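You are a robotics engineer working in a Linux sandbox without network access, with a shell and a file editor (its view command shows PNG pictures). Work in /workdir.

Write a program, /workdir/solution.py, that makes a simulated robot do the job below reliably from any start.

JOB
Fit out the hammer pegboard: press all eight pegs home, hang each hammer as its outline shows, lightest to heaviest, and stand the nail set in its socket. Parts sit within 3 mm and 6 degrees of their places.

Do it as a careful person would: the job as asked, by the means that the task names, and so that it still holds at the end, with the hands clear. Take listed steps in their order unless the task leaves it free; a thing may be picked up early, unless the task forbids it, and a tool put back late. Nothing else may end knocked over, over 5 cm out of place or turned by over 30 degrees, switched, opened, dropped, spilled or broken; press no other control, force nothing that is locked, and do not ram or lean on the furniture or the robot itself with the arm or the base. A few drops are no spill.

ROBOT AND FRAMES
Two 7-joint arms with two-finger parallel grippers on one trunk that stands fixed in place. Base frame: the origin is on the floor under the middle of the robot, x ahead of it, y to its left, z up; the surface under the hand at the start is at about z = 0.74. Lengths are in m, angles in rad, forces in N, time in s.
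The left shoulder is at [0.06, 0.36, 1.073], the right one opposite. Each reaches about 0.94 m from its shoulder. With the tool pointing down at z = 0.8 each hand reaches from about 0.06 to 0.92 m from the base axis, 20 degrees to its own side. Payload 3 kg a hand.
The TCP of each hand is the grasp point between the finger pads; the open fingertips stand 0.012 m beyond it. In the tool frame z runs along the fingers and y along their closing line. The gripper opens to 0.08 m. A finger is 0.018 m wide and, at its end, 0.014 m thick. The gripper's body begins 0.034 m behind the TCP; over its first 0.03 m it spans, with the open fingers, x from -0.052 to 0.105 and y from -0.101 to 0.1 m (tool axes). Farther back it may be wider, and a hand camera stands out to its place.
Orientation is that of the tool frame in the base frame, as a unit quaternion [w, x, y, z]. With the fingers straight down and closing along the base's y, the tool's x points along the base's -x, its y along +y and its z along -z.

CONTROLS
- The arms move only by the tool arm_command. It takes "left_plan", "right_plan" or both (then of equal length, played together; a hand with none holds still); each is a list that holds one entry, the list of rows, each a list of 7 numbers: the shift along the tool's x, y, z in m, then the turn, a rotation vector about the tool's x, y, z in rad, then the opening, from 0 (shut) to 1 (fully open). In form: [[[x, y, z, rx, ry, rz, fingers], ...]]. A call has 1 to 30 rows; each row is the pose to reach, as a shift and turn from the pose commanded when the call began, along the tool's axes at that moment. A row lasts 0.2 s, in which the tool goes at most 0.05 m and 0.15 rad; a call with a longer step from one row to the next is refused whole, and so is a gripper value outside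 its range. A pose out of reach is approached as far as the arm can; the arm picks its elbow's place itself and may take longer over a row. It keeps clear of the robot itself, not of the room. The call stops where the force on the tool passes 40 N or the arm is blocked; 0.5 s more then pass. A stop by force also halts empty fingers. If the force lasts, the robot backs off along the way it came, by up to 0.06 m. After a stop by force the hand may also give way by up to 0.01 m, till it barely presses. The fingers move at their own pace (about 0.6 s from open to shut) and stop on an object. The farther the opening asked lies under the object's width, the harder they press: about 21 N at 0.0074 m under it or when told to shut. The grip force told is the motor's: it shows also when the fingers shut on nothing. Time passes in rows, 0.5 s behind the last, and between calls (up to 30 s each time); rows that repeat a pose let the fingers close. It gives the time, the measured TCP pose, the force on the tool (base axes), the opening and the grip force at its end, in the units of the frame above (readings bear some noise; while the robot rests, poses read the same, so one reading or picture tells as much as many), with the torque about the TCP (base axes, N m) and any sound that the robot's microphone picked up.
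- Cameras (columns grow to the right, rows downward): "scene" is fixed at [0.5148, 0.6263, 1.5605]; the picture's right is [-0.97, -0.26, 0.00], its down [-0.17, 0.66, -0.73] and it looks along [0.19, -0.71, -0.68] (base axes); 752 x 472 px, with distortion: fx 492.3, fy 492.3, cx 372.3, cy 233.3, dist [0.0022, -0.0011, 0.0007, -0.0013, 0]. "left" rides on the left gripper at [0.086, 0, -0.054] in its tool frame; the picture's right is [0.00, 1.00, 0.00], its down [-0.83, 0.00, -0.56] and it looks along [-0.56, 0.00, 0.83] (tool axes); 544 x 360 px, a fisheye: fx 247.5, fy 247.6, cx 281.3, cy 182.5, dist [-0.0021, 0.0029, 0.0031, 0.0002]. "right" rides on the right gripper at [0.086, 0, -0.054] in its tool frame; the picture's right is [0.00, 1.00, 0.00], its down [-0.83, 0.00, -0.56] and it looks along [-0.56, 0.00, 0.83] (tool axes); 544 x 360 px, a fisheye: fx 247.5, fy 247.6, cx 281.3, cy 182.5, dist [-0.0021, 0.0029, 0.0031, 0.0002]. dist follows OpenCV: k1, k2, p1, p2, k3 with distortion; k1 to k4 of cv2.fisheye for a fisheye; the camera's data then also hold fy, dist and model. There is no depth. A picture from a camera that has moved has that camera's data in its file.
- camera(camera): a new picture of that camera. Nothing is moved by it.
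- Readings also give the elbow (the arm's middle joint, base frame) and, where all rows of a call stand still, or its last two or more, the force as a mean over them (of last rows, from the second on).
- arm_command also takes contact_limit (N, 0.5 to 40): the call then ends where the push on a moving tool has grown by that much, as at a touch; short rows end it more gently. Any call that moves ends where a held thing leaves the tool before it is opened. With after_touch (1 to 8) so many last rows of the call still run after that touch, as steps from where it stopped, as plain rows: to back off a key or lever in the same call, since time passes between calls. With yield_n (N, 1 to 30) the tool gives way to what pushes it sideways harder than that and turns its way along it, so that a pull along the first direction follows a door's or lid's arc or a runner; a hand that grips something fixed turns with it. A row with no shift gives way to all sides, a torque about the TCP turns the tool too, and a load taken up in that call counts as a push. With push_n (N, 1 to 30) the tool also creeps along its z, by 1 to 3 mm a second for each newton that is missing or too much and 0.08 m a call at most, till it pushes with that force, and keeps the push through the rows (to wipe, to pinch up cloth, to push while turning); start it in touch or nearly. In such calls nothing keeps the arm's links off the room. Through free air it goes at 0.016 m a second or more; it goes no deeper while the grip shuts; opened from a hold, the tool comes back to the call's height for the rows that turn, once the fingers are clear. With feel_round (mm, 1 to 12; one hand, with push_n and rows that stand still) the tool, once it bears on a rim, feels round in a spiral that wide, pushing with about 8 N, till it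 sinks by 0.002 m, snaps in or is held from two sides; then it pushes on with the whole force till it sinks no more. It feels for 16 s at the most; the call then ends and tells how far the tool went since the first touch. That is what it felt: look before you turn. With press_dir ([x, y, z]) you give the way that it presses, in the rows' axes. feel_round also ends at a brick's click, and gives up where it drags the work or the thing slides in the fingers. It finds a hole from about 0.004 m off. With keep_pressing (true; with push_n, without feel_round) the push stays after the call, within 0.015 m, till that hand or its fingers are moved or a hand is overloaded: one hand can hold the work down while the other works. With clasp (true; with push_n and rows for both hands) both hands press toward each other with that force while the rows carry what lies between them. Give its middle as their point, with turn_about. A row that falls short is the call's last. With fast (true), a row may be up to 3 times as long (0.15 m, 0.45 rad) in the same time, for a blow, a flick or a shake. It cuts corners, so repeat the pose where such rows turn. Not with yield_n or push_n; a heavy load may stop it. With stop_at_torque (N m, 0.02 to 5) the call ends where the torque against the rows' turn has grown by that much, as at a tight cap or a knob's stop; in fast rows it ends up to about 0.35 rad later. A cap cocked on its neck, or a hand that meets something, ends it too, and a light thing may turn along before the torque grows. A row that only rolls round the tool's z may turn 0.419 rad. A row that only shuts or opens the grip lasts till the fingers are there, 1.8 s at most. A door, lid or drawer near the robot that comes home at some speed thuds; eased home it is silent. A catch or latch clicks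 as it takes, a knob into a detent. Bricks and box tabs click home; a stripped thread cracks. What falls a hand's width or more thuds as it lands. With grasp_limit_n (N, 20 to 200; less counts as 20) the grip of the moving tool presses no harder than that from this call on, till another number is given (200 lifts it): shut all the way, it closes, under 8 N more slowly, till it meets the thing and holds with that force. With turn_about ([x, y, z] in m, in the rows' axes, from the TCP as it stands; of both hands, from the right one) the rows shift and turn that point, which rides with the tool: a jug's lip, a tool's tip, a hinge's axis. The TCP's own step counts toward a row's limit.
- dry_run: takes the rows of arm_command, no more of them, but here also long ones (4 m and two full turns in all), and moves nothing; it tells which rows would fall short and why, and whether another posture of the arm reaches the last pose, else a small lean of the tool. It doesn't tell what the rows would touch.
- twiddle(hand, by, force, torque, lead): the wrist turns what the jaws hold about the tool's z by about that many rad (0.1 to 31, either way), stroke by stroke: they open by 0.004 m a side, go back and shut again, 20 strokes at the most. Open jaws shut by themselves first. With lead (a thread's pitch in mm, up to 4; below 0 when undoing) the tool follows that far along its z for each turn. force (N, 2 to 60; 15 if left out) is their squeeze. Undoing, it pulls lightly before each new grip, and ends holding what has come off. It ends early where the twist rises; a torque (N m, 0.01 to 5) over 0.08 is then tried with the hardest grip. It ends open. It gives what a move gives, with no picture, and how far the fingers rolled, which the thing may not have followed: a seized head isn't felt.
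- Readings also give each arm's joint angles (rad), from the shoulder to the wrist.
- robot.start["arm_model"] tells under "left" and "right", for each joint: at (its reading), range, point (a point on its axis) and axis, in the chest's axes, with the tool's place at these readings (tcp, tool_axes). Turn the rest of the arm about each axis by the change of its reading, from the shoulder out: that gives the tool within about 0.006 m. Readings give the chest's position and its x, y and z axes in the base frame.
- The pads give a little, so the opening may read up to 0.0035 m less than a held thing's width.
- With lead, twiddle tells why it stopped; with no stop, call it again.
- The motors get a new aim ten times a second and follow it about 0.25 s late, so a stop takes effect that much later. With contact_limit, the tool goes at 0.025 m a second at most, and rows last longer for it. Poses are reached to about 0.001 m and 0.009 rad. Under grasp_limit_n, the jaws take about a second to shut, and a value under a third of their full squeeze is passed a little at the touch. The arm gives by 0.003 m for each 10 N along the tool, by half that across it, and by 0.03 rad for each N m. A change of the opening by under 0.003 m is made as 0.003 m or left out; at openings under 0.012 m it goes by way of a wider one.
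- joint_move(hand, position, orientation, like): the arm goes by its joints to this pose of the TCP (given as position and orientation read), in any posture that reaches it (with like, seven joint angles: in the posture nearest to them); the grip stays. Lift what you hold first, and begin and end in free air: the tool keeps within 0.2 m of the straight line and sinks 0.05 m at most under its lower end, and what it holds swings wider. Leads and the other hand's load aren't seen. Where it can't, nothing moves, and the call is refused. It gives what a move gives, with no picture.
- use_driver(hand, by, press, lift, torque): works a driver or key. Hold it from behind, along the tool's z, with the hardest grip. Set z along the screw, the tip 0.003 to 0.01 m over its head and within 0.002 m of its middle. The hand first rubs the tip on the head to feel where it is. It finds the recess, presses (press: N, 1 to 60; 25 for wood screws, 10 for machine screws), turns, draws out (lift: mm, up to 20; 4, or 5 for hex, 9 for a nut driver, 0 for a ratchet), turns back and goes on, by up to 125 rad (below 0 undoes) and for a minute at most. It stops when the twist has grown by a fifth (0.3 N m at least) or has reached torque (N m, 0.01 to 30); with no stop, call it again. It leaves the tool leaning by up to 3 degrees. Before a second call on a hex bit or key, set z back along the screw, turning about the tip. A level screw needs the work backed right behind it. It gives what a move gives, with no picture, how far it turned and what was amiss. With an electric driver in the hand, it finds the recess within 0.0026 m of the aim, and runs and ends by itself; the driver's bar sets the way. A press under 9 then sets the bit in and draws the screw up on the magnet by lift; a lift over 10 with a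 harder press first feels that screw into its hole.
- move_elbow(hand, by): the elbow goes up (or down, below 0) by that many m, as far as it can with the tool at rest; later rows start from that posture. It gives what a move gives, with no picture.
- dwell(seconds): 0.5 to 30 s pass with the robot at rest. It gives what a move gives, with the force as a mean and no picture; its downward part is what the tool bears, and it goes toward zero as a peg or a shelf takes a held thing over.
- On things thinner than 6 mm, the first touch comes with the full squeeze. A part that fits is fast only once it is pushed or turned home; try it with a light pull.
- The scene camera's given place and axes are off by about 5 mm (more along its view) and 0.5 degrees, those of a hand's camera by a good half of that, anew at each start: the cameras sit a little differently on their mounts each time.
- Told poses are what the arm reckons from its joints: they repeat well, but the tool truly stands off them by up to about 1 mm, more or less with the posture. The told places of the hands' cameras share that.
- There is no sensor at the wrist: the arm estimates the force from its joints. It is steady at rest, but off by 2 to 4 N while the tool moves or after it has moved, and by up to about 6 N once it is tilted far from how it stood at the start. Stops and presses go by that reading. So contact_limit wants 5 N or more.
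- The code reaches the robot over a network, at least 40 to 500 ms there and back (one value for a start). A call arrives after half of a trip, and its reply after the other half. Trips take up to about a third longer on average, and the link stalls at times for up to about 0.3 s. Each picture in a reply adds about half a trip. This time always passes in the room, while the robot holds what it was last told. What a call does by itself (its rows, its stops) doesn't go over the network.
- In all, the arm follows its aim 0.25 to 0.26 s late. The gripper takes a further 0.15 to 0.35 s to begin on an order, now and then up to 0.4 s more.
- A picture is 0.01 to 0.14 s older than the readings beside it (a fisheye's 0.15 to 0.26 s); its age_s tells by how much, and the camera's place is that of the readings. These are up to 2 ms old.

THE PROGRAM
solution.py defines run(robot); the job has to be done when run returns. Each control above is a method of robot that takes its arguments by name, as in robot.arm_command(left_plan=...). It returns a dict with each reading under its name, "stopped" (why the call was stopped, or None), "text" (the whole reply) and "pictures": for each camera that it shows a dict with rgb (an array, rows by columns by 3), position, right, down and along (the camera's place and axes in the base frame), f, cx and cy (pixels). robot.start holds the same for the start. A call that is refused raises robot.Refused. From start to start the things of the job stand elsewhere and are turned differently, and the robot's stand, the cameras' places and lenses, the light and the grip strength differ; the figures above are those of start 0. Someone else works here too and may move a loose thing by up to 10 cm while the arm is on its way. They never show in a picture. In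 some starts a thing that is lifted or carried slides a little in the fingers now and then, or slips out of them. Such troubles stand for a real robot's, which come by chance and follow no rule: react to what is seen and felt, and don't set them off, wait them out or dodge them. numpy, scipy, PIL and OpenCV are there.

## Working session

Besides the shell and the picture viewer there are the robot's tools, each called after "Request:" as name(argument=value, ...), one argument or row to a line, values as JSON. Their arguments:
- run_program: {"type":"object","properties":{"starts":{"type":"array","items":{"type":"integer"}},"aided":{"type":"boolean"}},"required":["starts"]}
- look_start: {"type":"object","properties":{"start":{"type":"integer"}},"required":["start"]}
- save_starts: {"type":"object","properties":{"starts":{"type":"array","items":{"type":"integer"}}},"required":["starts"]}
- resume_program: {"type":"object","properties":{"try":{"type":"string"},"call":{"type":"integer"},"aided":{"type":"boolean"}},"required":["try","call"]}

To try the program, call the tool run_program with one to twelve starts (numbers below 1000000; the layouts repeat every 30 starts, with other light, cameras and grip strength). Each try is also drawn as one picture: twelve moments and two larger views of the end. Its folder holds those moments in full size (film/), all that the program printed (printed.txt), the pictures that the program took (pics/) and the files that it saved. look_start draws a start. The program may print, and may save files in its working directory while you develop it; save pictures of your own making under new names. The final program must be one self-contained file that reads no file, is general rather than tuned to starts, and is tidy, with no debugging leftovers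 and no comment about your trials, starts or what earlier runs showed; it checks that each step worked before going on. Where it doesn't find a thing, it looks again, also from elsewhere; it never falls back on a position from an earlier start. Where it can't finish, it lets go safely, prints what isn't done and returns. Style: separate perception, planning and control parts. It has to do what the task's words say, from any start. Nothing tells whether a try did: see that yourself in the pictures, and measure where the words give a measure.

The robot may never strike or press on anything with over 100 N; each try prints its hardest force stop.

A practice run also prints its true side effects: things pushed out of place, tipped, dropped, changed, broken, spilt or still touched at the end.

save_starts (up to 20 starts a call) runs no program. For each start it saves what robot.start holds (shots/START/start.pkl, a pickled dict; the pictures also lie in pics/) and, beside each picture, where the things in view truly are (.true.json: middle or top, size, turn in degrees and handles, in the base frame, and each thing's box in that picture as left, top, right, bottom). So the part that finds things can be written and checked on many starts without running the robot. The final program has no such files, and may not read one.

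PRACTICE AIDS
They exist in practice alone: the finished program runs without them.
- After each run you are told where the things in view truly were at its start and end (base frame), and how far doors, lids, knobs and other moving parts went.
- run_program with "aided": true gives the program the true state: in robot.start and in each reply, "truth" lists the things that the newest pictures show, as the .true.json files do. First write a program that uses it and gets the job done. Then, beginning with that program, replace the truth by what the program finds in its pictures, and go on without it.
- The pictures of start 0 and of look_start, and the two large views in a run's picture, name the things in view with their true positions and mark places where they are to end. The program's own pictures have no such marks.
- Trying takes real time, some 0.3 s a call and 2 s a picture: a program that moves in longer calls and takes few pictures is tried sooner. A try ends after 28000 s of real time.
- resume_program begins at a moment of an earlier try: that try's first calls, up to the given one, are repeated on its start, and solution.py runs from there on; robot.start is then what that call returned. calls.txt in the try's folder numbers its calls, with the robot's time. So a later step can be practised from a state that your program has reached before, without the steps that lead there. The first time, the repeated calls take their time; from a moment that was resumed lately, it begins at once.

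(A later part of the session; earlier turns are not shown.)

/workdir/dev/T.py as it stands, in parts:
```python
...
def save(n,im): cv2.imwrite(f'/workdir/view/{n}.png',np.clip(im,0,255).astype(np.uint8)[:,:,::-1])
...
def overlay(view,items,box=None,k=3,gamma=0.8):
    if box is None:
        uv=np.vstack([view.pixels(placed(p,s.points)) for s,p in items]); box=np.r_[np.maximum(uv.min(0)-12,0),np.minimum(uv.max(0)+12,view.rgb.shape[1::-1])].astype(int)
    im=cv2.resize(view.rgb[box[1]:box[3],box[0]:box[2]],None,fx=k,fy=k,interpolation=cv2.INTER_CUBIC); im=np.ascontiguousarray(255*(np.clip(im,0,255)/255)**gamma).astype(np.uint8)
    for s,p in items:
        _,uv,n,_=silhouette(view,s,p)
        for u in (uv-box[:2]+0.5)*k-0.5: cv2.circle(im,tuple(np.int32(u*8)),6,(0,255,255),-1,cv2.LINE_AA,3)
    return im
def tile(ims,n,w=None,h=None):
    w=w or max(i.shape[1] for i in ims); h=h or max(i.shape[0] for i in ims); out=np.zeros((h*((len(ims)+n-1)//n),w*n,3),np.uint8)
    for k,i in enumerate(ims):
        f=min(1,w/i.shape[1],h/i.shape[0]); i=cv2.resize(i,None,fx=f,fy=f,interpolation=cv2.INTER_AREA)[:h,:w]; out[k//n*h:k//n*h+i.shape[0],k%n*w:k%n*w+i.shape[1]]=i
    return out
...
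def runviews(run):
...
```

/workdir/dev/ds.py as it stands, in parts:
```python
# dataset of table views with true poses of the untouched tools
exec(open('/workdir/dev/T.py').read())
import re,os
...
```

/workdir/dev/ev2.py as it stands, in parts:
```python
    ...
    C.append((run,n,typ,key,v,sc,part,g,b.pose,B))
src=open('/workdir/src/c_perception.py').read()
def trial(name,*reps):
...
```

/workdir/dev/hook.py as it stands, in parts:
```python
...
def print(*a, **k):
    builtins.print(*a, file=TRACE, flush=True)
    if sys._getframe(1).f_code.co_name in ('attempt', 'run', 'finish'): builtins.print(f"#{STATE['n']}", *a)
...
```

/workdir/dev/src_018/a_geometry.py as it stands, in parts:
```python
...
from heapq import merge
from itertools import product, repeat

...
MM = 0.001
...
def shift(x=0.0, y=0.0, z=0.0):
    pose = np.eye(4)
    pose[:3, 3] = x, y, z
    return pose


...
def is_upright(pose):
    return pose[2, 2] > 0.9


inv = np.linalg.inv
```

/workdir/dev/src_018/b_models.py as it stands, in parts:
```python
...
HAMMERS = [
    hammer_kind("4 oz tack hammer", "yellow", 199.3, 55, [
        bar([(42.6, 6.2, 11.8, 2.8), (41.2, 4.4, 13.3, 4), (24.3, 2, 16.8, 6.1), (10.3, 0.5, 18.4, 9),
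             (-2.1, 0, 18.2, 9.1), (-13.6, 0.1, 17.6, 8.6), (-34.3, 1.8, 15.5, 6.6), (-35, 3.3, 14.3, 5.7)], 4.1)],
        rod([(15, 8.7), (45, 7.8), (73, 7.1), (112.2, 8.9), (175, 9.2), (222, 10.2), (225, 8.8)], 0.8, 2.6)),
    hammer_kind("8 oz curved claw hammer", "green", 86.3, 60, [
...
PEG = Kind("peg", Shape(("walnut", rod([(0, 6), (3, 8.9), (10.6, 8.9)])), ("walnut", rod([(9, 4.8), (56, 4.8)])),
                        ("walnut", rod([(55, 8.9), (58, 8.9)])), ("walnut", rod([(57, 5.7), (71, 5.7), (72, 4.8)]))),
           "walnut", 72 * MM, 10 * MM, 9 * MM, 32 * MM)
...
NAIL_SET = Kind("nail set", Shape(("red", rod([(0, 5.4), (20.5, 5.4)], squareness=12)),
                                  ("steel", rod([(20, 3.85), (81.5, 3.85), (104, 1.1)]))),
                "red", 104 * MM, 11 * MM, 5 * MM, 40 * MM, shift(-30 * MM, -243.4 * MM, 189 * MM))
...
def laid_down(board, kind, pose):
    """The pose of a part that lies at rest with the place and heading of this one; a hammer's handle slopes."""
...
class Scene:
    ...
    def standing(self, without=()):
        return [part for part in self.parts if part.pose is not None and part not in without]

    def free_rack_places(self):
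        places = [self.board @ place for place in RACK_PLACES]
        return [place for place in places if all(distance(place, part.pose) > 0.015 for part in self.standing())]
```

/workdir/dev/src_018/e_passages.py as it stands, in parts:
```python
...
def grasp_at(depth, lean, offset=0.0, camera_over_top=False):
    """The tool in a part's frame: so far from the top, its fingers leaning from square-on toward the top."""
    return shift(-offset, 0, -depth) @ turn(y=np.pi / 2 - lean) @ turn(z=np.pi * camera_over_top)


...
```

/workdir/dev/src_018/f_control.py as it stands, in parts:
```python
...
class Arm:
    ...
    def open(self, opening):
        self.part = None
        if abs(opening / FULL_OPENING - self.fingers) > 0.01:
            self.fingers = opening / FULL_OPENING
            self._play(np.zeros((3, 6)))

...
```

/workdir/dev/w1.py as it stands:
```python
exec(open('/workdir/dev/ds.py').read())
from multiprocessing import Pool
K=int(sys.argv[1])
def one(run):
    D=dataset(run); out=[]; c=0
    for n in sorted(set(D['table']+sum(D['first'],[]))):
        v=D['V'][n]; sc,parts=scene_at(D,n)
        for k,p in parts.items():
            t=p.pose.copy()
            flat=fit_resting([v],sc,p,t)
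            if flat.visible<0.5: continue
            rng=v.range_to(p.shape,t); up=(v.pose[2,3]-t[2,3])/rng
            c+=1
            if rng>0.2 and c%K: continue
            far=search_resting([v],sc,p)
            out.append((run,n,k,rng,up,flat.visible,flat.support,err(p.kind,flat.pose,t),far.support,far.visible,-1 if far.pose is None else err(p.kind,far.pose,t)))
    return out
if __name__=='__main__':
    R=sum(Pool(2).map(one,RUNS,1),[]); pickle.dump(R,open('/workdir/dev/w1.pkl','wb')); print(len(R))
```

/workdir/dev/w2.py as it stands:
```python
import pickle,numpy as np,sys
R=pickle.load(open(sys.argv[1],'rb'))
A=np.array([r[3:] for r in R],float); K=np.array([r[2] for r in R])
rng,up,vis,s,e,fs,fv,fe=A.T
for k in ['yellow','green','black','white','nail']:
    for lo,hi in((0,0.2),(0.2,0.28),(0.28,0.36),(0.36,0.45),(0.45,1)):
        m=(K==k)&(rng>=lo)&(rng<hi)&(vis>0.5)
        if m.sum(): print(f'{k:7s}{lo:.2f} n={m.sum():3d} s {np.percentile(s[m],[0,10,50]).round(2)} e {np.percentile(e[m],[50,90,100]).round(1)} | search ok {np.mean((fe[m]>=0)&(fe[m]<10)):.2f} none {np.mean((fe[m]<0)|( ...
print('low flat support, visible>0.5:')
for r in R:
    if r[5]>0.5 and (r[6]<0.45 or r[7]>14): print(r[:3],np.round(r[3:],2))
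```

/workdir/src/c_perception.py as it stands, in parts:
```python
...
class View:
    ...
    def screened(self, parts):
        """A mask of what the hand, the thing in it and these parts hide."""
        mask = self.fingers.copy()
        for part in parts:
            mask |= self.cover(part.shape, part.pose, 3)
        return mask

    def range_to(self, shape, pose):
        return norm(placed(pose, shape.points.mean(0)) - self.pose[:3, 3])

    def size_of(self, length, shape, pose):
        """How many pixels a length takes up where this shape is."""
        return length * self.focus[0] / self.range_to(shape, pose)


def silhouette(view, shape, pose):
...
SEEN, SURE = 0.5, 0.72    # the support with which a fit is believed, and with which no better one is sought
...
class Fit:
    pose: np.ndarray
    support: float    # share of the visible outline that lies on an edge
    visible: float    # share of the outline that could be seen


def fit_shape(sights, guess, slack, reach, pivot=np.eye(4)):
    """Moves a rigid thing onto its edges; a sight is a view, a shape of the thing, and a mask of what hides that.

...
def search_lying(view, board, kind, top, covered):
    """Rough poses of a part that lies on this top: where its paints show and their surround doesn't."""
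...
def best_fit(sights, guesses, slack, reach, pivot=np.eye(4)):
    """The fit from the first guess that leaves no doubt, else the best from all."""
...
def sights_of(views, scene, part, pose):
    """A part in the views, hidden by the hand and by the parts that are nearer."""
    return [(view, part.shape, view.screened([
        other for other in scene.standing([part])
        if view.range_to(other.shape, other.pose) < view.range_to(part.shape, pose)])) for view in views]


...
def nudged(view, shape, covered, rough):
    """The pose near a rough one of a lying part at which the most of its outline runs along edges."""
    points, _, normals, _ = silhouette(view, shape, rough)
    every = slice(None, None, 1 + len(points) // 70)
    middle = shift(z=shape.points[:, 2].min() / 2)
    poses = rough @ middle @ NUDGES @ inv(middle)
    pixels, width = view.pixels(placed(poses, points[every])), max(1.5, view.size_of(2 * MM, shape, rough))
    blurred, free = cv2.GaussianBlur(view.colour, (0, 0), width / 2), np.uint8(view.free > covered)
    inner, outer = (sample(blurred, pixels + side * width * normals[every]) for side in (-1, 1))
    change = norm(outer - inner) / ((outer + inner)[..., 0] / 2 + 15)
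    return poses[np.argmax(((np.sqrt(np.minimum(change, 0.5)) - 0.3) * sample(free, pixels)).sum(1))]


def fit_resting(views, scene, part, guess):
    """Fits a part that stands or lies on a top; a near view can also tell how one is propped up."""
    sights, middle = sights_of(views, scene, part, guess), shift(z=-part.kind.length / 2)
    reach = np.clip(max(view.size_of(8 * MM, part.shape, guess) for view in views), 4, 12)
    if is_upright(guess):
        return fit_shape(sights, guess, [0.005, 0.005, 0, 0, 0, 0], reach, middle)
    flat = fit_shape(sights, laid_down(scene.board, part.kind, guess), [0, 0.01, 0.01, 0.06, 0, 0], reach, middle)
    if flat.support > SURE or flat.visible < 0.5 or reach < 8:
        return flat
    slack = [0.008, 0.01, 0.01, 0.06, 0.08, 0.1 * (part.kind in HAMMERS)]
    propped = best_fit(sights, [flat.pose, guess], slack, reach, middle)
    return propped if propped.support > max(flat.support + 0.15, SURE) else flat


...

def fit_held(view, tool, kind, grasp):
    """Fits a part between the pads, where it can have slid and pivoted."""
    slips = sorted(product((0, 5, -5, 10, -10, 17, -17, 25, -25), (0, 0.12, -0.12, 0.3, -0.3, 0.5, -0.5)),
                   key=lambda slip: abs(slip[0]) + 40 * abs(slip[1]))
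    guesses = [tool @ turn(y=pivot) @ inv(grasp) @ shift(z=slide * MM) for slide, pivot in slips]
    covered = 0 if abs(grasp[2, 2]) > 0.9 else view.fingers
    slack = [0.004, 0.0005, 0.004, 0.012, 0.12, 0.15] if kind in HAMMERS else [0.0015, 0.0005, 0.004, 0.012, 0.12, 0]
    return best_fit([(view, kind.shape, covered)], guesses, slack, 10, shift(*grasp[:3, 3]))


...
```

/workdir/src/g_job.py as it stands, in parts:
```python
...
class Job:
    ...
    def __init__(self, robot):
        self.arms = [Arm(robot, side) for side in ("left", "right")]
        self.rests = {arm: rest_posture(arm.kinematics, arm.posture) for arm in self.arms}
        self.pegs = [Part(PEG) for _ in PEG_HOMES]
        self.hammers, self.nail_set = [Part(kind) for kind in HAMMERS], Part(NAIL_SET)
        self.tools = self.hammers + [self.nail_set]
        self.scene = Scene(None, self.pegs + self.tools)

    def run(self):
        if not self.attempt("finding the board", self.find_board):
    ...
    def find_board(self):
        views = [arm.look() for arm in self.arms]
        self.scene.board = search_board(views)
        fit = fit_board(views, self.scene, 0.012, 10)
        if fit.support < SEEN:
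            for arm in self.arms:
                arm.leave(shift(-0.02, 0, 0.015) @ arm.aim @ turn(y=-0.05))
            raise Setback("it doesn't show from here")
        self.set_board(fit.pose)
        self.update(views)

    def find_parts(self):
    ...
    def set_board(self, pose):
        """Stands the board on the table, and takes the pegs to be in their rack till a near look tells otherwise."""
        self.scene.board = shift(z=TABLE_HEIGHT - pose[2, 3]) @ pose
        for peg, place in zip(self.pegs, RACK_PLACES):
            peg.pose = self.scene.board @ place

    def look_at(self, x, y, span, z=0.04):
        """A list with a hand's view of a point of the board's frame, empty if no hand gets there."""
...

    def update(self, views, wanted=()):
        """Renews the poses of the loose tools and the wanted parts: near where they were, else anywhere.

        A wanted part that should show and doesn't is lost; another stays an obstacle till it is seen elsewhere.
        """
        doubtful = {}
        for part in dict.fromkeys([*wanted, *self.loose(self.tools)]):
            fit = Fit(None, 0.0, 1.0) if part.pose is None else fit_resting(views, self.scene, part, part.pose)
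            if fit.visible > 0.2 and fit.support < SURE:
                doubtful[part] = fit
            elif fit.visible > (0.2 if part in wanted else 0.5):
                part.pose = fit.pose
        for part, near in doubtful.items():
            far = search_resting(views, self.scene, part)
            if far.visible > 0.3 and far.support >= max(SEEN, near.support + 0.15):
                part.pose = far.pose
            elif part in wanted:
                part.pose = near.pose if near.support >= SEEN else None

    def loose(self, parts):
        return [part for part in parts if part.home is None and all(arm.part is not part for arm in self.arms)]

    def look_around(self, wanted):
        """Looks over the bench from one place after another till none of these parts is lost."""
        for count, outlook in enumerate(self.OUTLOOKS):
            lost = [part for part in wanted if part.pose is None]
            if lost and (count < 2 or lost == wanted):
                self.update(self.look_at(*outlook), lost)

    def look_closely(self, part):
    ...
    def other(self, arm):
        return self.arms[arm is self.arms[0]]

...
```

View /workdir/view/a.png

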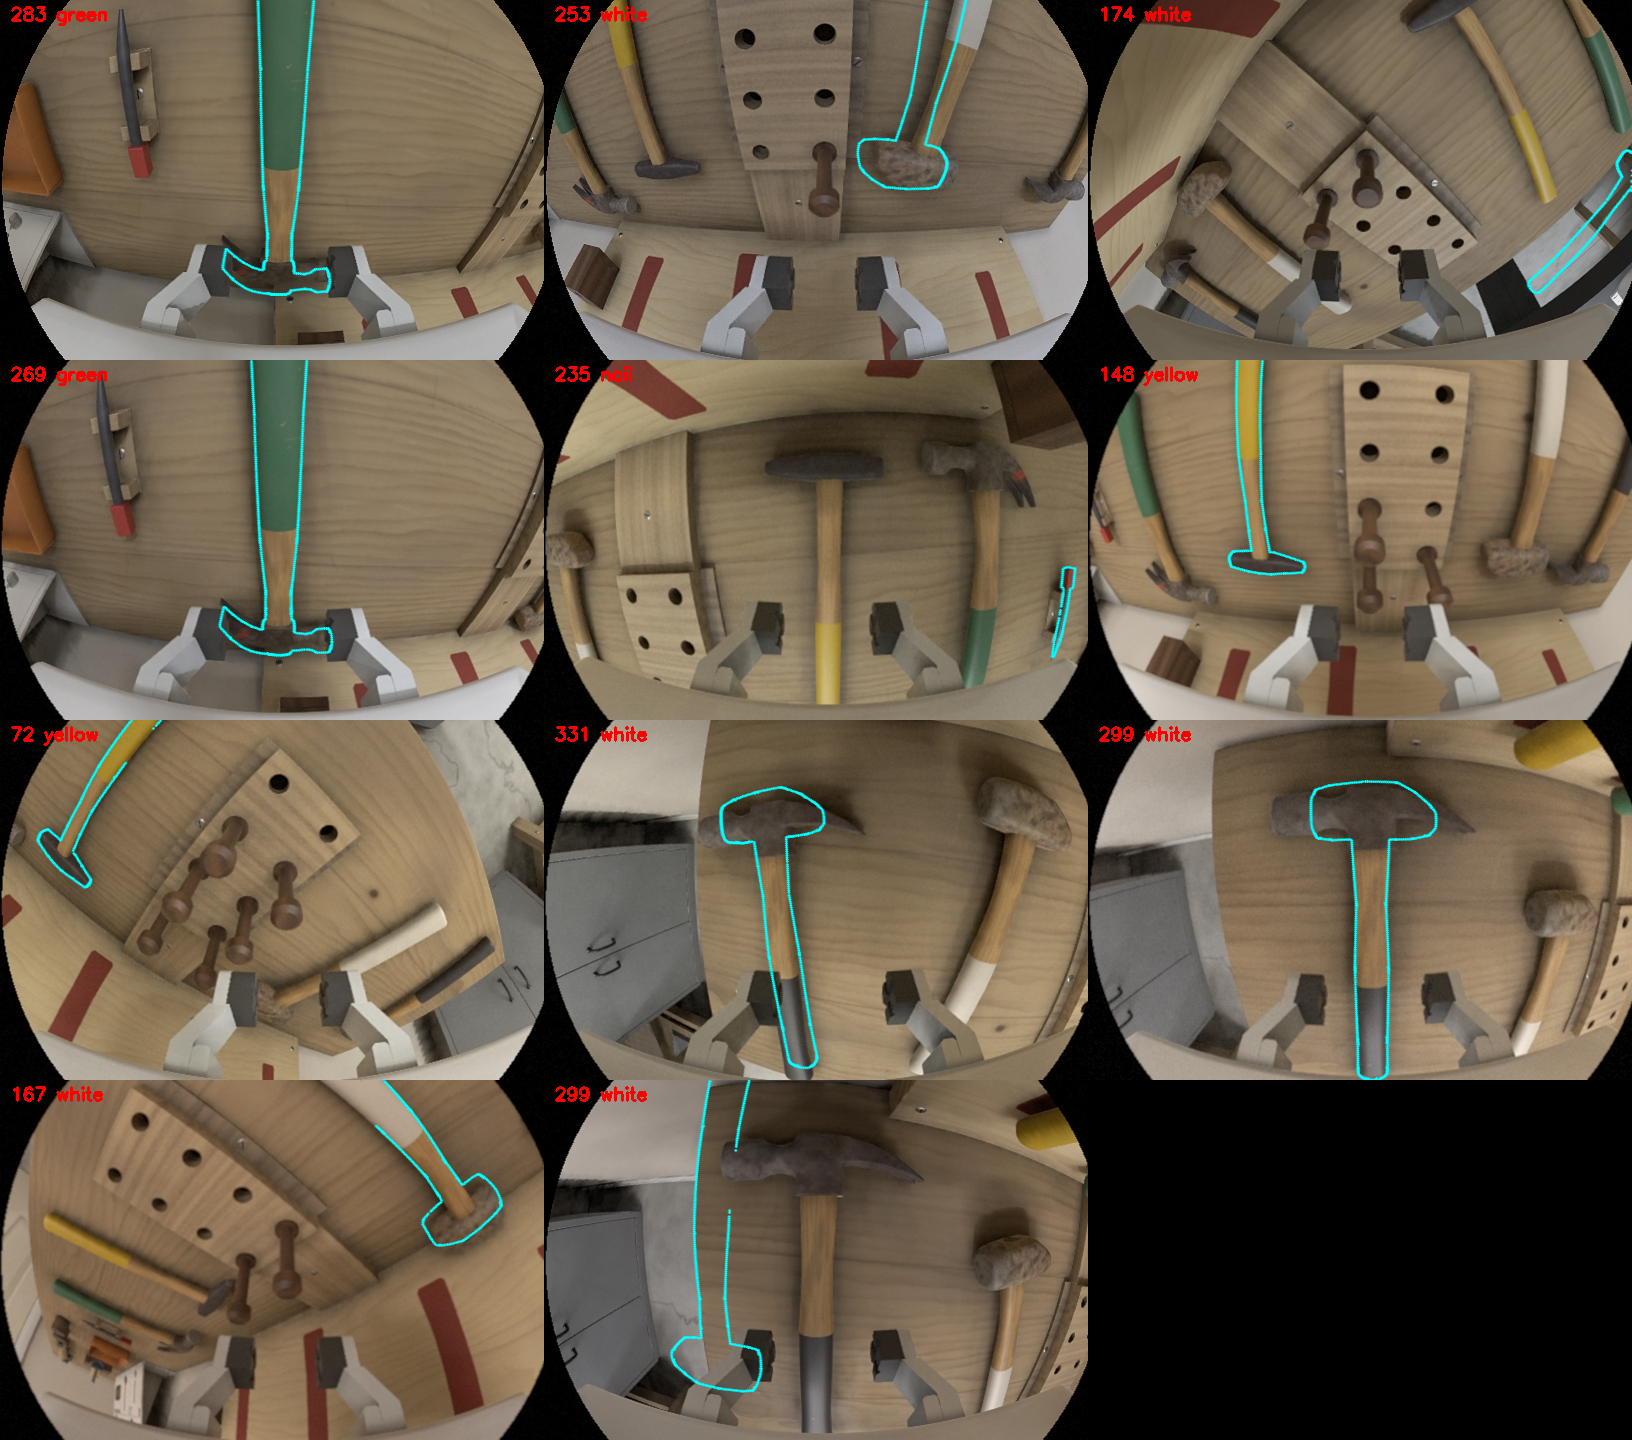

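```bash
cd /workdir && python3 - <<'E'
p='src/c_perception.py'; s=open(p).read()
a=s.index('def fit_resting('); b=s.index('def fit_held(')
s=s[:a]+'''NEAR = 0.3    # the range within which a view tells how a part lies


def fit_resting(views, scene, part, guess, may_be_propped=True):
    """Fits a part that stands or lies on a top: flat on it if that will do, else propped up in any way."""
    sights, middle = sights_of(views, scene, part, guess), shift(z=-part.kind.length / 2)
    span = min(view.range_to(part.shape, guess) for view in views)
    reach = np.clip(2.2 / span, 4, 12)
    if is_upright(guess):
        return fit_shape(sights, guess, [0.005, 0.005, 0, 0, 0, 0], reach, middle)
    flat = fit_shape(sights, laid_down(scene.board, part.kind, guess), [0, 0.01, 0.01, 0.06, 0, 0], reach, middle)
    if flat.support > SURE or flat.visible < 0.5 or span > NEAR or not may_be_propped:
        return flat
    slack = [0.008, 0.01, 0.01, 0.06, 0.08, 0.1 * (part.kind in HAMMERS)]
    propped = best_fit(sights, [flat.pose, guess], slack, reach, middle)
    return propped if propped.support > max(flat.support + 0.15, SURE) else flat


def search_resting(views, scene, part):
    """The best fit of a part that may be anywhere on the bench."""
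    others = scene.standing([part])
    guesses = scene.free_rack_places() if part.kind is PEG else []
    for view, top in product(views, ["table", "rack"] + ["cradle"] * (part.kind is NAIL_SET)):
        covered = view.screened(other for other in others if other.kind is part.kind or other.home is not None)
        for rough in search_lying(view, scene.board, part.kind, top, covered):
            guesses += [rough, nudged(*sights_of([view], scene, part, rough)[0], rough)]
    fits = [fit_resting(views, scene, part, guess, may_be_propped=False) for guess in guesses]
    best = max([fit for fit in fits if fit.visible > 0.4], key=lambda fit: fit.support, default=UNSEEN)
    return fit_resting(views, scene, part, best.pose) if 0 < best.support <= SURE else best


'''+s[b:]
s=s.replace('''
    def size_of(self, length, shape, pose):
        """How many pixels a length takes up where this shape is."""
        return length * self.focus[0] / self.range_to(shape, pose)
''','')
s=s.replace("max(1.5, view.size_of(2 * MM, shape, rough))","max(1.5, 0.5 / view.range_to(shape, rough))")
s=s.replace('''    visible: float    # share of the outline that could be seen
''','''    visible: float    # share of the outline that could be seen


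UNSEEN = Fit(None, 0.0, 0.0)
''')
open(p,'w').write(s)
p='src/g_job.py'; s=open(p).read()
a=s.index('    def update('); b=s.index('    def loose(')
s=s[:a]+'''    def update(self, views, wanted):
        """Renews the poses of the wanted parts and of the loose tools near by: about where they were, else anywhere.

        A wanted part that should show and doesn't is lost; another stays an obstacle till it is seen elsewhere.
        """
        doubtful = {}
        for part in dict.fromkeys([*wanted, *self.loose(self.tools)]) if views else ():
            if part.pose is None:
                doubtful[part] = UNSEEN
            elif part in wanted or any(view.range_to(part.shape, part.pose) < NEAR for view in views):
                fit = fit_resting(views, self.scene, part, part.pose)
                if fit.visible < (0.2 if part in wanted else 0.5):
                    continue
                if fit.support > SURE:
                    part.pose = fit.pose
                else:
                    doubtful[part] = fit
        for part, there in doubtful.items():
            elsewhere = search_resting(views, self.scene, part)
            if elsewhere.support >= max(SEEN, there.support + (0.1 if part in wanted else 0.25)):
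                part.pose = elsewhere.pose
            elif part in wanted:
                part.pose = there.pose if there.support >= SEEN else None

'''+s[b:]
s=s.replace('''        self.set_board(fit.pose)
        self.update(views)
''','''        self.set_board(fit.pose)
        self.update(views, self.tools)
''').replace('''            self.set_board(fit.pose)
        self.update(views)
''','''            self.set_board(fit.pose)
        self.update(views, self.tools)
''')
s=s.replace('''        for count, outlook in enumerate(self.OUTLOOKS):
            lost = [part for part in wanted if part.pose is None]
            if lost and (count < 2 or lost == wanted):
                self.update(self.look_at(*outlook), lost)
''','''        for count in range(len(self.OUTLOOKS)):
            lost = [part for part in wanted if part.pose is None]
            if lost and (count < 2 or lost == wanted):
                self.update(self.look_at(*next(self.outlooks)), lost)
''')
s=s.replace('''        self.scene = Scene(None, self.pegs + self.tools)
''','''        self.scene = Scene(None, self.pegs + self.tools)
        self.outlooks = cycle(self.OUTLOOKS)
''')
open(p,'w').write(s)
p='src/a_geometry.py'; s=open(p).read()
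s=s.replace("from itertools import product, repeat","from itertools import cycle, product, repeat")
open(p,'w').write(s)
E
export OMP_NUM_THREADS=1 OPENBLAS_NUM_THREADS=1; (python3 dev/w1.py 3; python3 dev/w2.py dev/w1.pkl) > /tmp/w2.txt 2>&1 &
cd /workdir; dev/show.sh 018_start12259 268 302; cat > dev/v1.py <<'E'
exec(open('/workdir/dev/T.py').read())
S,L,V=runviews('018_start12259')
ks=[k for k in V if 270<=k<=303]; print(ks)
ims=[]
for k in ks[:4]:
    im=np.ascontiguousarray(np.clip(255*(V[k].rgb/255)**0.8,0,255).astype(np.uint8)); cv2.putText(im,f'{k} {V[k].hand}',(10,20),0,0.6,(255,0,0),2); ims.append(im)
ims=ims[:3]+[cv2.imread(sorted(glob.glob('/workdir/runs/018_start12259/film/*'))[k])[:,:,::-1] for k in (5,6,7)]
save('a',tile(ims,3,544,400))
E
python3 dev/v1.py; ls runs/018_start12259/film
```

```text
 #268 t=500 joint l [737.2 185.3 979.5] F[0.1, -3.2, -4.5] o14.6 
 #269 t=501 arm_c l [767.3 185.4 980.3] F[-0.4, -3.0, -3.9] o14.6 
fit_held yellow s=0.95 v=0.50 moved [ 0.5 -0.8 0.2 -0.1 -0.1 3.9] (0.1s)
fit_board s=0.99 v=0.33 [871.6 -13.9 740.3] yaw 0.17 (0.2s)
gap 3.9
 #272 t=504 arm_c l [766. 186.1 981.2] F[0.7, -4.4, -4.0] o14.6 
 #273 t=509 arm_c l [846.4 186.3 980.9] F[-1.3, -2.2, -5.4] o14.6 CL9.0 
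 #274 t=511 arm_c l [846.2 186.2 973.5] F[0.2, -2.2, -4.5] o14.6 CL7 
 #275 t=512 arm_c l [846.1 186. 970.5] F[0.2, -3.0, -4.7] o14.6 CL5 
 #276 t=514 arm_c l [846.1 186. 970.6] F[0.5, -3.3, -3.2] o37.6 
 #277 t=517 arm_c l [761.3 185. 970.2] F[0.4, -3.8, -3.9] o37.6 
fit_placed yellow s=0.95 v=0.73 off [ 0.7 -0. -0.1 0.7 -1.4 -0.7] (0.0s)
misplacement 0.64 (0.0s)
plan_fetch None (1.1s)
plan_relay right cost 2.16 (2.6s)
 #280 t=523 arm_c r [ 350.7 -499.1 1200. ] F[1.5, -0.7, -1.4] o42.8 
 #281 t=525 joint l [ 658.3 264.1 1027.3] F[-0.3, -2.7, -1.2] o37.6 
 #282 t=527 joint l [ 554.9 343.3 1084.9] F[-0.2, -2.2, 1.1] o37.6 
 #283 t=529 joint l [ 452.4 421.7 1142.1] F[-0.8, -1.1, 0.0] o37.6 
 #284 t=530 joint l [ 349.6 500.4 1199.9] F[-0.1, -1.6, 1.1] o37.6 
 #285 t=533 joint r [ 480.9 -423. 1081.2] F[1.3, -0.6, -0.6] o42.8 
 #286 t=534 joint r [ 612.8 -346.6 962.3] F[0.6, -0.2, -1.1] o42.8 
 #287 t=536 joint r [ 744. -269.6 843.6] F[0.8, 0.0, -1.0] o42.8 
 #288 t=537 arm_c r [ 761.4 -270.3 825.4] F[0.6, -0.1, -1.6] o42.8 
seen ['gr 0.81/0.56', 'bl 0.00/0.00', 'wh 0.00/0.00', 're 0.99/0.82']
update green [-0. -1.6 -2.4 -0.4 -0. -0. ] 
gap 5.4
 #291 t=540 arm_c r [ 759. -272.7 791. ] F[0.7, -1.2, -0.6] o42.8 
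 #292 t=544 arm_c r [ 759.6 -273. 755.6] F[1.0, -1.2, -1.6] o42.8 CL9.0 
 #293 t=546 arm_c r [ 759.7 -272.9 755.6] F[1.7, -0.7, -1.5] o19.6 
 #294 t=547 arm_c r [ 751.6 -273.3 761.1] F[1.0, 0.2, -4.5] o19.6 
 #295 t=549 arm_c r [ 710. -272.7 771. ] F[1.3, -0.7, -3.2] o19.6 
 #296 t=551 arm_c r [ 709.3 -273. 834.9] F[1.1, -0.9, -4.1] o19.6 
 #297 t=553 joint r [710.3 -15.4 833.4] F[0.9, -2.5, -5.0] o19.6 
fit_held green s=0.36 v=0.17 moved [ -0.9 0.1 -0.7 0.6 -30.6 -3.1] (3.3s)
8 oz curved claw hammer: it doesn't show in the hand as it should
 #300 t=559 joint r [710.2 -14.9 833.4] F[1.0, -1.5, -4.3] o19.6 
fit_held green s=0.33 v=0.20 moved [ -0.8 -0.1 0.1 -0.2 -15.9 1.8] (4.4s)
8 oz curved claw hammer: it doesn't show in the hand as it should
[271, 279, 290, 299, 302]
00_0s.png
01_62s.png
02_99s.png
03_125s.png
04_177s.png
05_249s.png
06_347s.png
07_479s.png
08_670s.png
09_789s.png
10_929s.png
11_1056s.png
```

View /workdir/view/a.png

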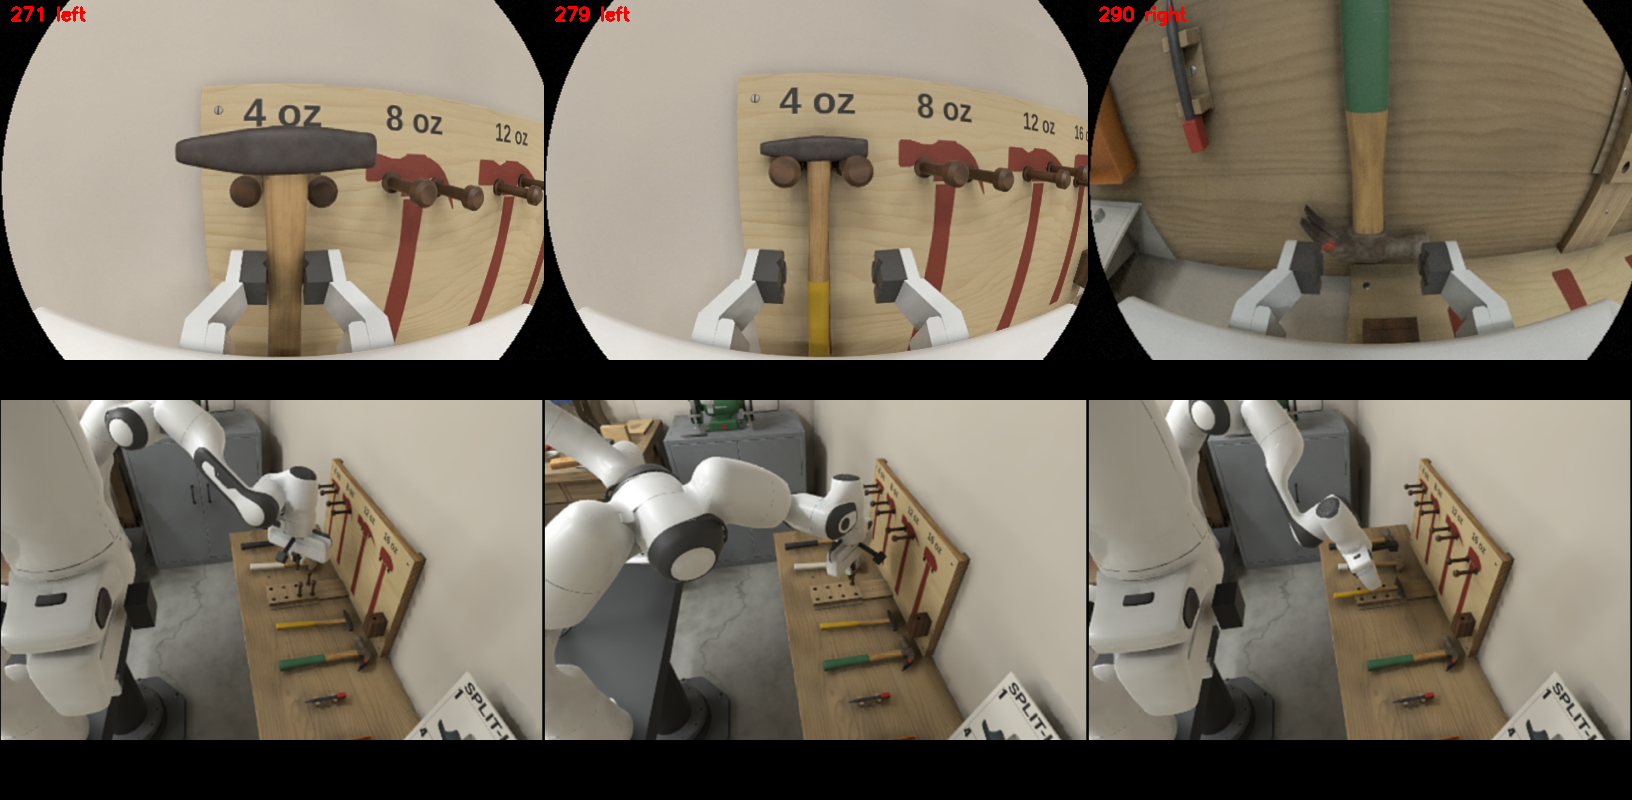

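```bash
cd /workdir && cat > dev/v1.py <<'E'
exec(open('/workdir/dev/T.py').read())
S,L,V=runviews('018_start12259')
v=V[299]; k=HAMMERS[1]
g=grasp_at(0.08,0,0.002,False)
ims=[np.clip(255*(v.rgb/255)**0.8,0,255).astype(np.uint8),overlay(v,[(k.shape,v.tool@inv(g))],box=[0,0,544,360],k=1)]
f=cv2.imread('/workdir/runs/018_start12259/film/08_670s.png')[:,:,::-1]; print(f.shape); ims.append(cv2.resize(f[100:400,300:700],None,fx=1.36,fy=1.36))
save('a',tile(ims,3,544,400))
E
python3 dev/v1.py; grep -h "fit_held \(yellow\|green\|black\|white\)" runs/01[78]*/trace.txt | grep -v "s=0.3[0-9] v=0.[12]" | awk '{print $2,$3,$4,$0}' | sed 's/fit_held.*moved//; s/err.*//' | sort | awk '{printf "%s | ", $0; if(NR%2==0)print ""}' | sed 's/  */ /g; s/([0-9.]*s)//g'
```

```text
(400, 640, 3)
black s=0.75 v=0.25 [ 0.4 0.2 0.2 -0. 0.3 0.6]  | black s=0.86 v=0.63 [ 2.2 0. 0.4 -0. 1.3 -0. ]  | 
black s=0.87 v=0.55 [ 2.9 0. 1. -0.9 15.7 -1.1] | black s=0.87 v=0.60 [ 0.9 -0.1 0. -0.4 0.8 0.4]  | 
black s=0.87 v=0.64 [ 0.9 0.1 -0.8 0.5 2.3 0.1]  | black s=0.87 v=0.65 [ 2.4 0. -0.1 -0. 0.2 0.5] | 
black s=0.88 v=0.55 [ 1.1 0.1 2.2 -0.1 15.5 -0.2]  | black s=0.88 v=0.59 [ 0.9 0.2 -0.7 -0.1 -0.4 0.2] | 
black s=0.88 v=0.60 [-0.1 0. 0.7 0.2 8.9 -0.1]  | black s=0.88 v=0.61 [ 1.5 0.2 0.4 0.2 5.7 -0.4] | 
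black s=0.89 v=0.60 [-0.1 0.4 1.5 -1.5 9.2 -6.2]  | black s=0.89 v=0.61 [ 0.2 -0. 0.1 0.2 4.6 0.2] | 
black s=0.90 v=0.55 [-1. 0.1 2.1 -0.2 14.6 -0.4]  | black s=0.90 v=0.56 [-1.7 0. 0.9 0.1 12.5 0. ]  | 
black s=0.90 v=0.61 [ 5.8 0.3 2.6 -0.3 -0.4 -2.8] | black s=0.90 v=0.64 [ 1.5 -0.2 -0.7 0. 0.9 0.7]  | 
black s=0.90 v=0.64 [ 2.5 -0.1 0.3 -0.5 0.4 0.5] | black s=0.91 v=0.55 [ 0.3 0. 1.7 -0.7 15.4 -1.4]  | 
black s=0.91 v=0.62 [ 1.9 -0. 0.5 -0.2 -1.2 0.7]  | black s=0.92 v=0.56 [-1.8 -0.2 0.9 0. 13.3 0. ] | 
black s=0.92 v=0.63 [ 2. 0.2 1.1 0.2 1.5 -0.1]  | black s=0.93 v=0.55 [-1.9 -0.2 2.1 -0.3 14.7 0.1]  | 
green s=0.40 v=0.18 [ 2.6 0.1 -5.2 -0.7 -30.3 2.2]  | green s=0.74 v=0.26 [ 3.5 0.6 -2.1 -0.4 1.4 -4.2] | 
green s=0.84 v=0.70 [ 7.5 0.2 -0.8 0.2 -25.5 -0.6] | green s=0.85 v=0.23 [ 0.8 0.3 -1.3 -0.3 0.6 -1. ] | 
green s=0.86 v=0.58 [ 0.5 -0.4 0.3 -0.5 0.1 0.4]  | green s=0.86 v=0.58 [ 0.7 -0.2 0.1 -0.7 1.3 0.1]  | 
green s=0.86 v=0.58 [ 1.5 -0.2 0.1 -0. -0.2 0. ]  | green s=0.87 v=0.57 [ 4.4 0. 5.8 -0.5 10.6 0.2]  | 
green s=0.88 v=0.61 [-0.1 0. 0.5 -0.1 0.8 -0.2]  | green s=0.88 v=0.62 [ 0.9 -0.2 -0. -0.2 0.3 0.1] | 
green s=0.88 v=0.62 [ 1.5 -0.1 0.3 -0.2 2. -0.2]  | green s=0.88 v=0.62 [ 1.5 -0.1 0.6 0.1 -1. 0.1] | 
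green s=0.88 v=0.62 [-0.2 -0.2 0.1 -0.3 1.5 -0.4]  | green s=0.88 v=0.63 [ 1.1 -0.4 0.3 -0.5 2.3 0.6]  | 
green s=0.89 v=0.57 [ 0.4 -0.1 0.3 -0.7 1.6 0.3]  | green s=0.90 v=0.56 [-1. -0.1 0.7 -0.4 1.2 -0.6]  | 
green s=0.90 v=0.58 [ 0.2 -0.2 0.6 -0.1 0.5 0.6] | green s=0.90 v=0.58 [ 0.6 -0.2 0.5 -0.1 0.5 0.7]  | 
green s=0.90 v=0.58 [ 1.5 0.1 0.6 0.3 -0. 0.1] | green s=0.90 v=0.60 [ 0.4 -0.1 -0.5 -0.2 -0.3 0.3] | 
green s=0.90 v=0.61 [ 1.1 -0.1 -0.1 -0.2 -0.4 -0.1]  | green s=0.90 v=0.61 [-0.3 -0.3 0.2 -0. 0.7 1.1] | 
green s=0.91 v=0.58 [ 0.3 -0. -0.2 -0.3 0.4 -0. ]  | green s=0.91 v=0.58 [ 1.3 -0.1 -0.2 -0.1 0.7 0.6]  | 
green s=0.91 v=0.61 [ 5.6 -0.1 6. -0.3 3.6 0.6] | green s=0.92 v=0.27 [ 1.4 0.5 -6.2 -0.7 12. -1.1] | 
white s=0.85 v=0.47 [ 2. -0.2 0.5 -0.1 10. 0.5] | white s=0.89 v=0.26 [ 2.9 0.1 -1.2 -0.3 1.1 -0.1] | 
white s=0.90 v=0.42 [ 4.1 -0.1 0.8 -0.5 19.9 -0.1]  | white s=0.92 v=0.44 [ 2.3 0.1 1.2 0.2 14.8 1.2] | 
white s=0.94 v=0.40 [1.4 0.1 0.3 0. 0. 1.3] | white s=0.94 v=0.44 [0.2 0.1 0.3 0.2 7.1 1. ]  | 
white s=0.94 v=0.45 [ 3.2 -0. 0.9 0.2 7.5 1.6] | white s=0.94 v=0.46 [ 1.9 0.1 0.5 0.4 12.5 -0.2] | 
white s=0.95 v=0.45 [-0.7 -0.2 0.7 -0.1 12.7 0.4]  | white s=0.95 v=0.46 [-0.5 -0.1 0.6 0.3 11.5 1. ] | 
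white s=0.95 v=0.51 [ 1.4 0.1 -0. -0.4 1. -1. ] | white s=0.96 v=0.41 [ 2.2 0.3 0.7 0. -1.1 1.8] | 
white s=0.96 v=0.42 [ 1.9 0.1 0.1 0. -1.2 1.8] | white s=0.96 v=0.42 [ 2.4 -0.1 -0.6 -0.1 -1.5 1.8]  | 
white s=0.96 v=0.44 [ 0.2 -0. 1.6 0. 12.3 -0. ]  | white s=0.96 v=0.44 [ 0.5 -0.1 0.2 0.4 8. 0.9]  | 
white s=0.96 v=0.44 [-0.1 -0.3 0.1 0.2 7.1 1.4]  | white s=0.96 v=0.45 [ 3.5 -0.1 0.4 0.4 7. 1.8] | 
white s=0.96 v=0.45 [-0.4 -0.2 0.1 0.5 6.4 1.6]  | white s=0.96 v=0.45 [0.3 0.1 0.7 0.2 7.5 0.9]  | 
white s=0.97 v=0.45 [ 0.3 0.1 1.2 -0.2 12.6 -0.4]  | white s=0.97 v=0.45 [ 0.6 -0. -0. 0.2 7.3 1. ]  | 
white s=0.97 v=0.45 [-0.7 -0.3 -0.1 -0.4 6.4 1.2]  | yellow s=0.91 v=0.50 [ 0.2 0. 0.7 -0.3 -0.2 -0.1]  | 
yellow s=0.91 v=0.50 [ 0.6 -0.2 0.3 -0.1 -0.6 0.5] | yellow s=0.91 v=0.50 [ 1.2 0. -0.6 -0.2 -0.9 -0.4]  | 
yellow s=0.91 v=0.54 [ 0.8 -0.1 0. -0.2 0.6 -0. ]  | yellow s=0.92 v=0.50 [ 1.2 -0.2 0.3 -0. -0.2 0.2]  | 
yellow s=0.93 v=0.48 [ 0.2 -0.2 -1.2 -0. 0.5 0.5]  | yellow s=0.93 v=0.48 [ 0.4 -0.1 0.2 -0.2 0.8 0.2]  | 
yellow s=0.93 v=0.55 [ 3. -0.2 -0.2 -0.2 -1.3 0.7]  | yellow s=0.94 v=0.49 [-0.9 -0.5 0.3 -0.3 1. 2.7]  | 
yellow s=0.94 v=0.51 [ 2. -0.5 0. -0.2 -1.9 2.7] | yellow s=0.95 v=0.49 [ 0.8 -0.5 -0.2 -0.3 0.4 2.8]  | 
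yellow s=0.95 v=0.49 [ 1. 0.1 -0.5 -0.2 -0.2 -0.2] | yellow s=0.95 v=0.49 [-0.2 -0. 0.3 -0.2 0.9 0. ]  | 
yellow s=0.95 v=0.50 [ 0.5 -0.8 0.2 -0.1 -0.1 3.9]  | yellow s=0.96 v=0.28 [-1.5 -0. -5.1 0.1 -0.6 0.6] | 
yellow s=0.96 v=0.50 [ 1.7 -0.3 0.5 -0.2 -0.6 0.8]  | yellow s=0.96 v=0.50 [ 1.9 -0.2 0.5 -0.3 -1. 0.6] | 
yellow s=0.96 v=0.63 [ 0.5 0. -0.2 -0.1 -0.7 -0.3]  | yellow s=0.97 v=0.48 [ 3. -0.1 0.1 -0.1 -0.8 0.6] | 
yellow s=0.97 v=0.49 [ 0.9 -0. -0.4 -0.3 -0.1 0.3] | yellow s=0.98 v=0.47 [ 2. -0.2 0.4 -0.1 -1.4 1. ] | 
yellow s=0.98 v=0.49 [ 0.4 0.1 0. -0.4 0.2 -0.2] | yellow s=0.99 v=0.47 [ 1.8 -0.3 -0.4 -0.1 -0.5 0.8]  | 
yellow s=0.99 v=0.51 [ 1.8 0.1 -0.1 -0.2 -1.4 -0.3]  | yellow s=1.00 v=0.47 [ 0.7 -0.2 -0.1 -0.1 -0.4 0.4]  | 
```

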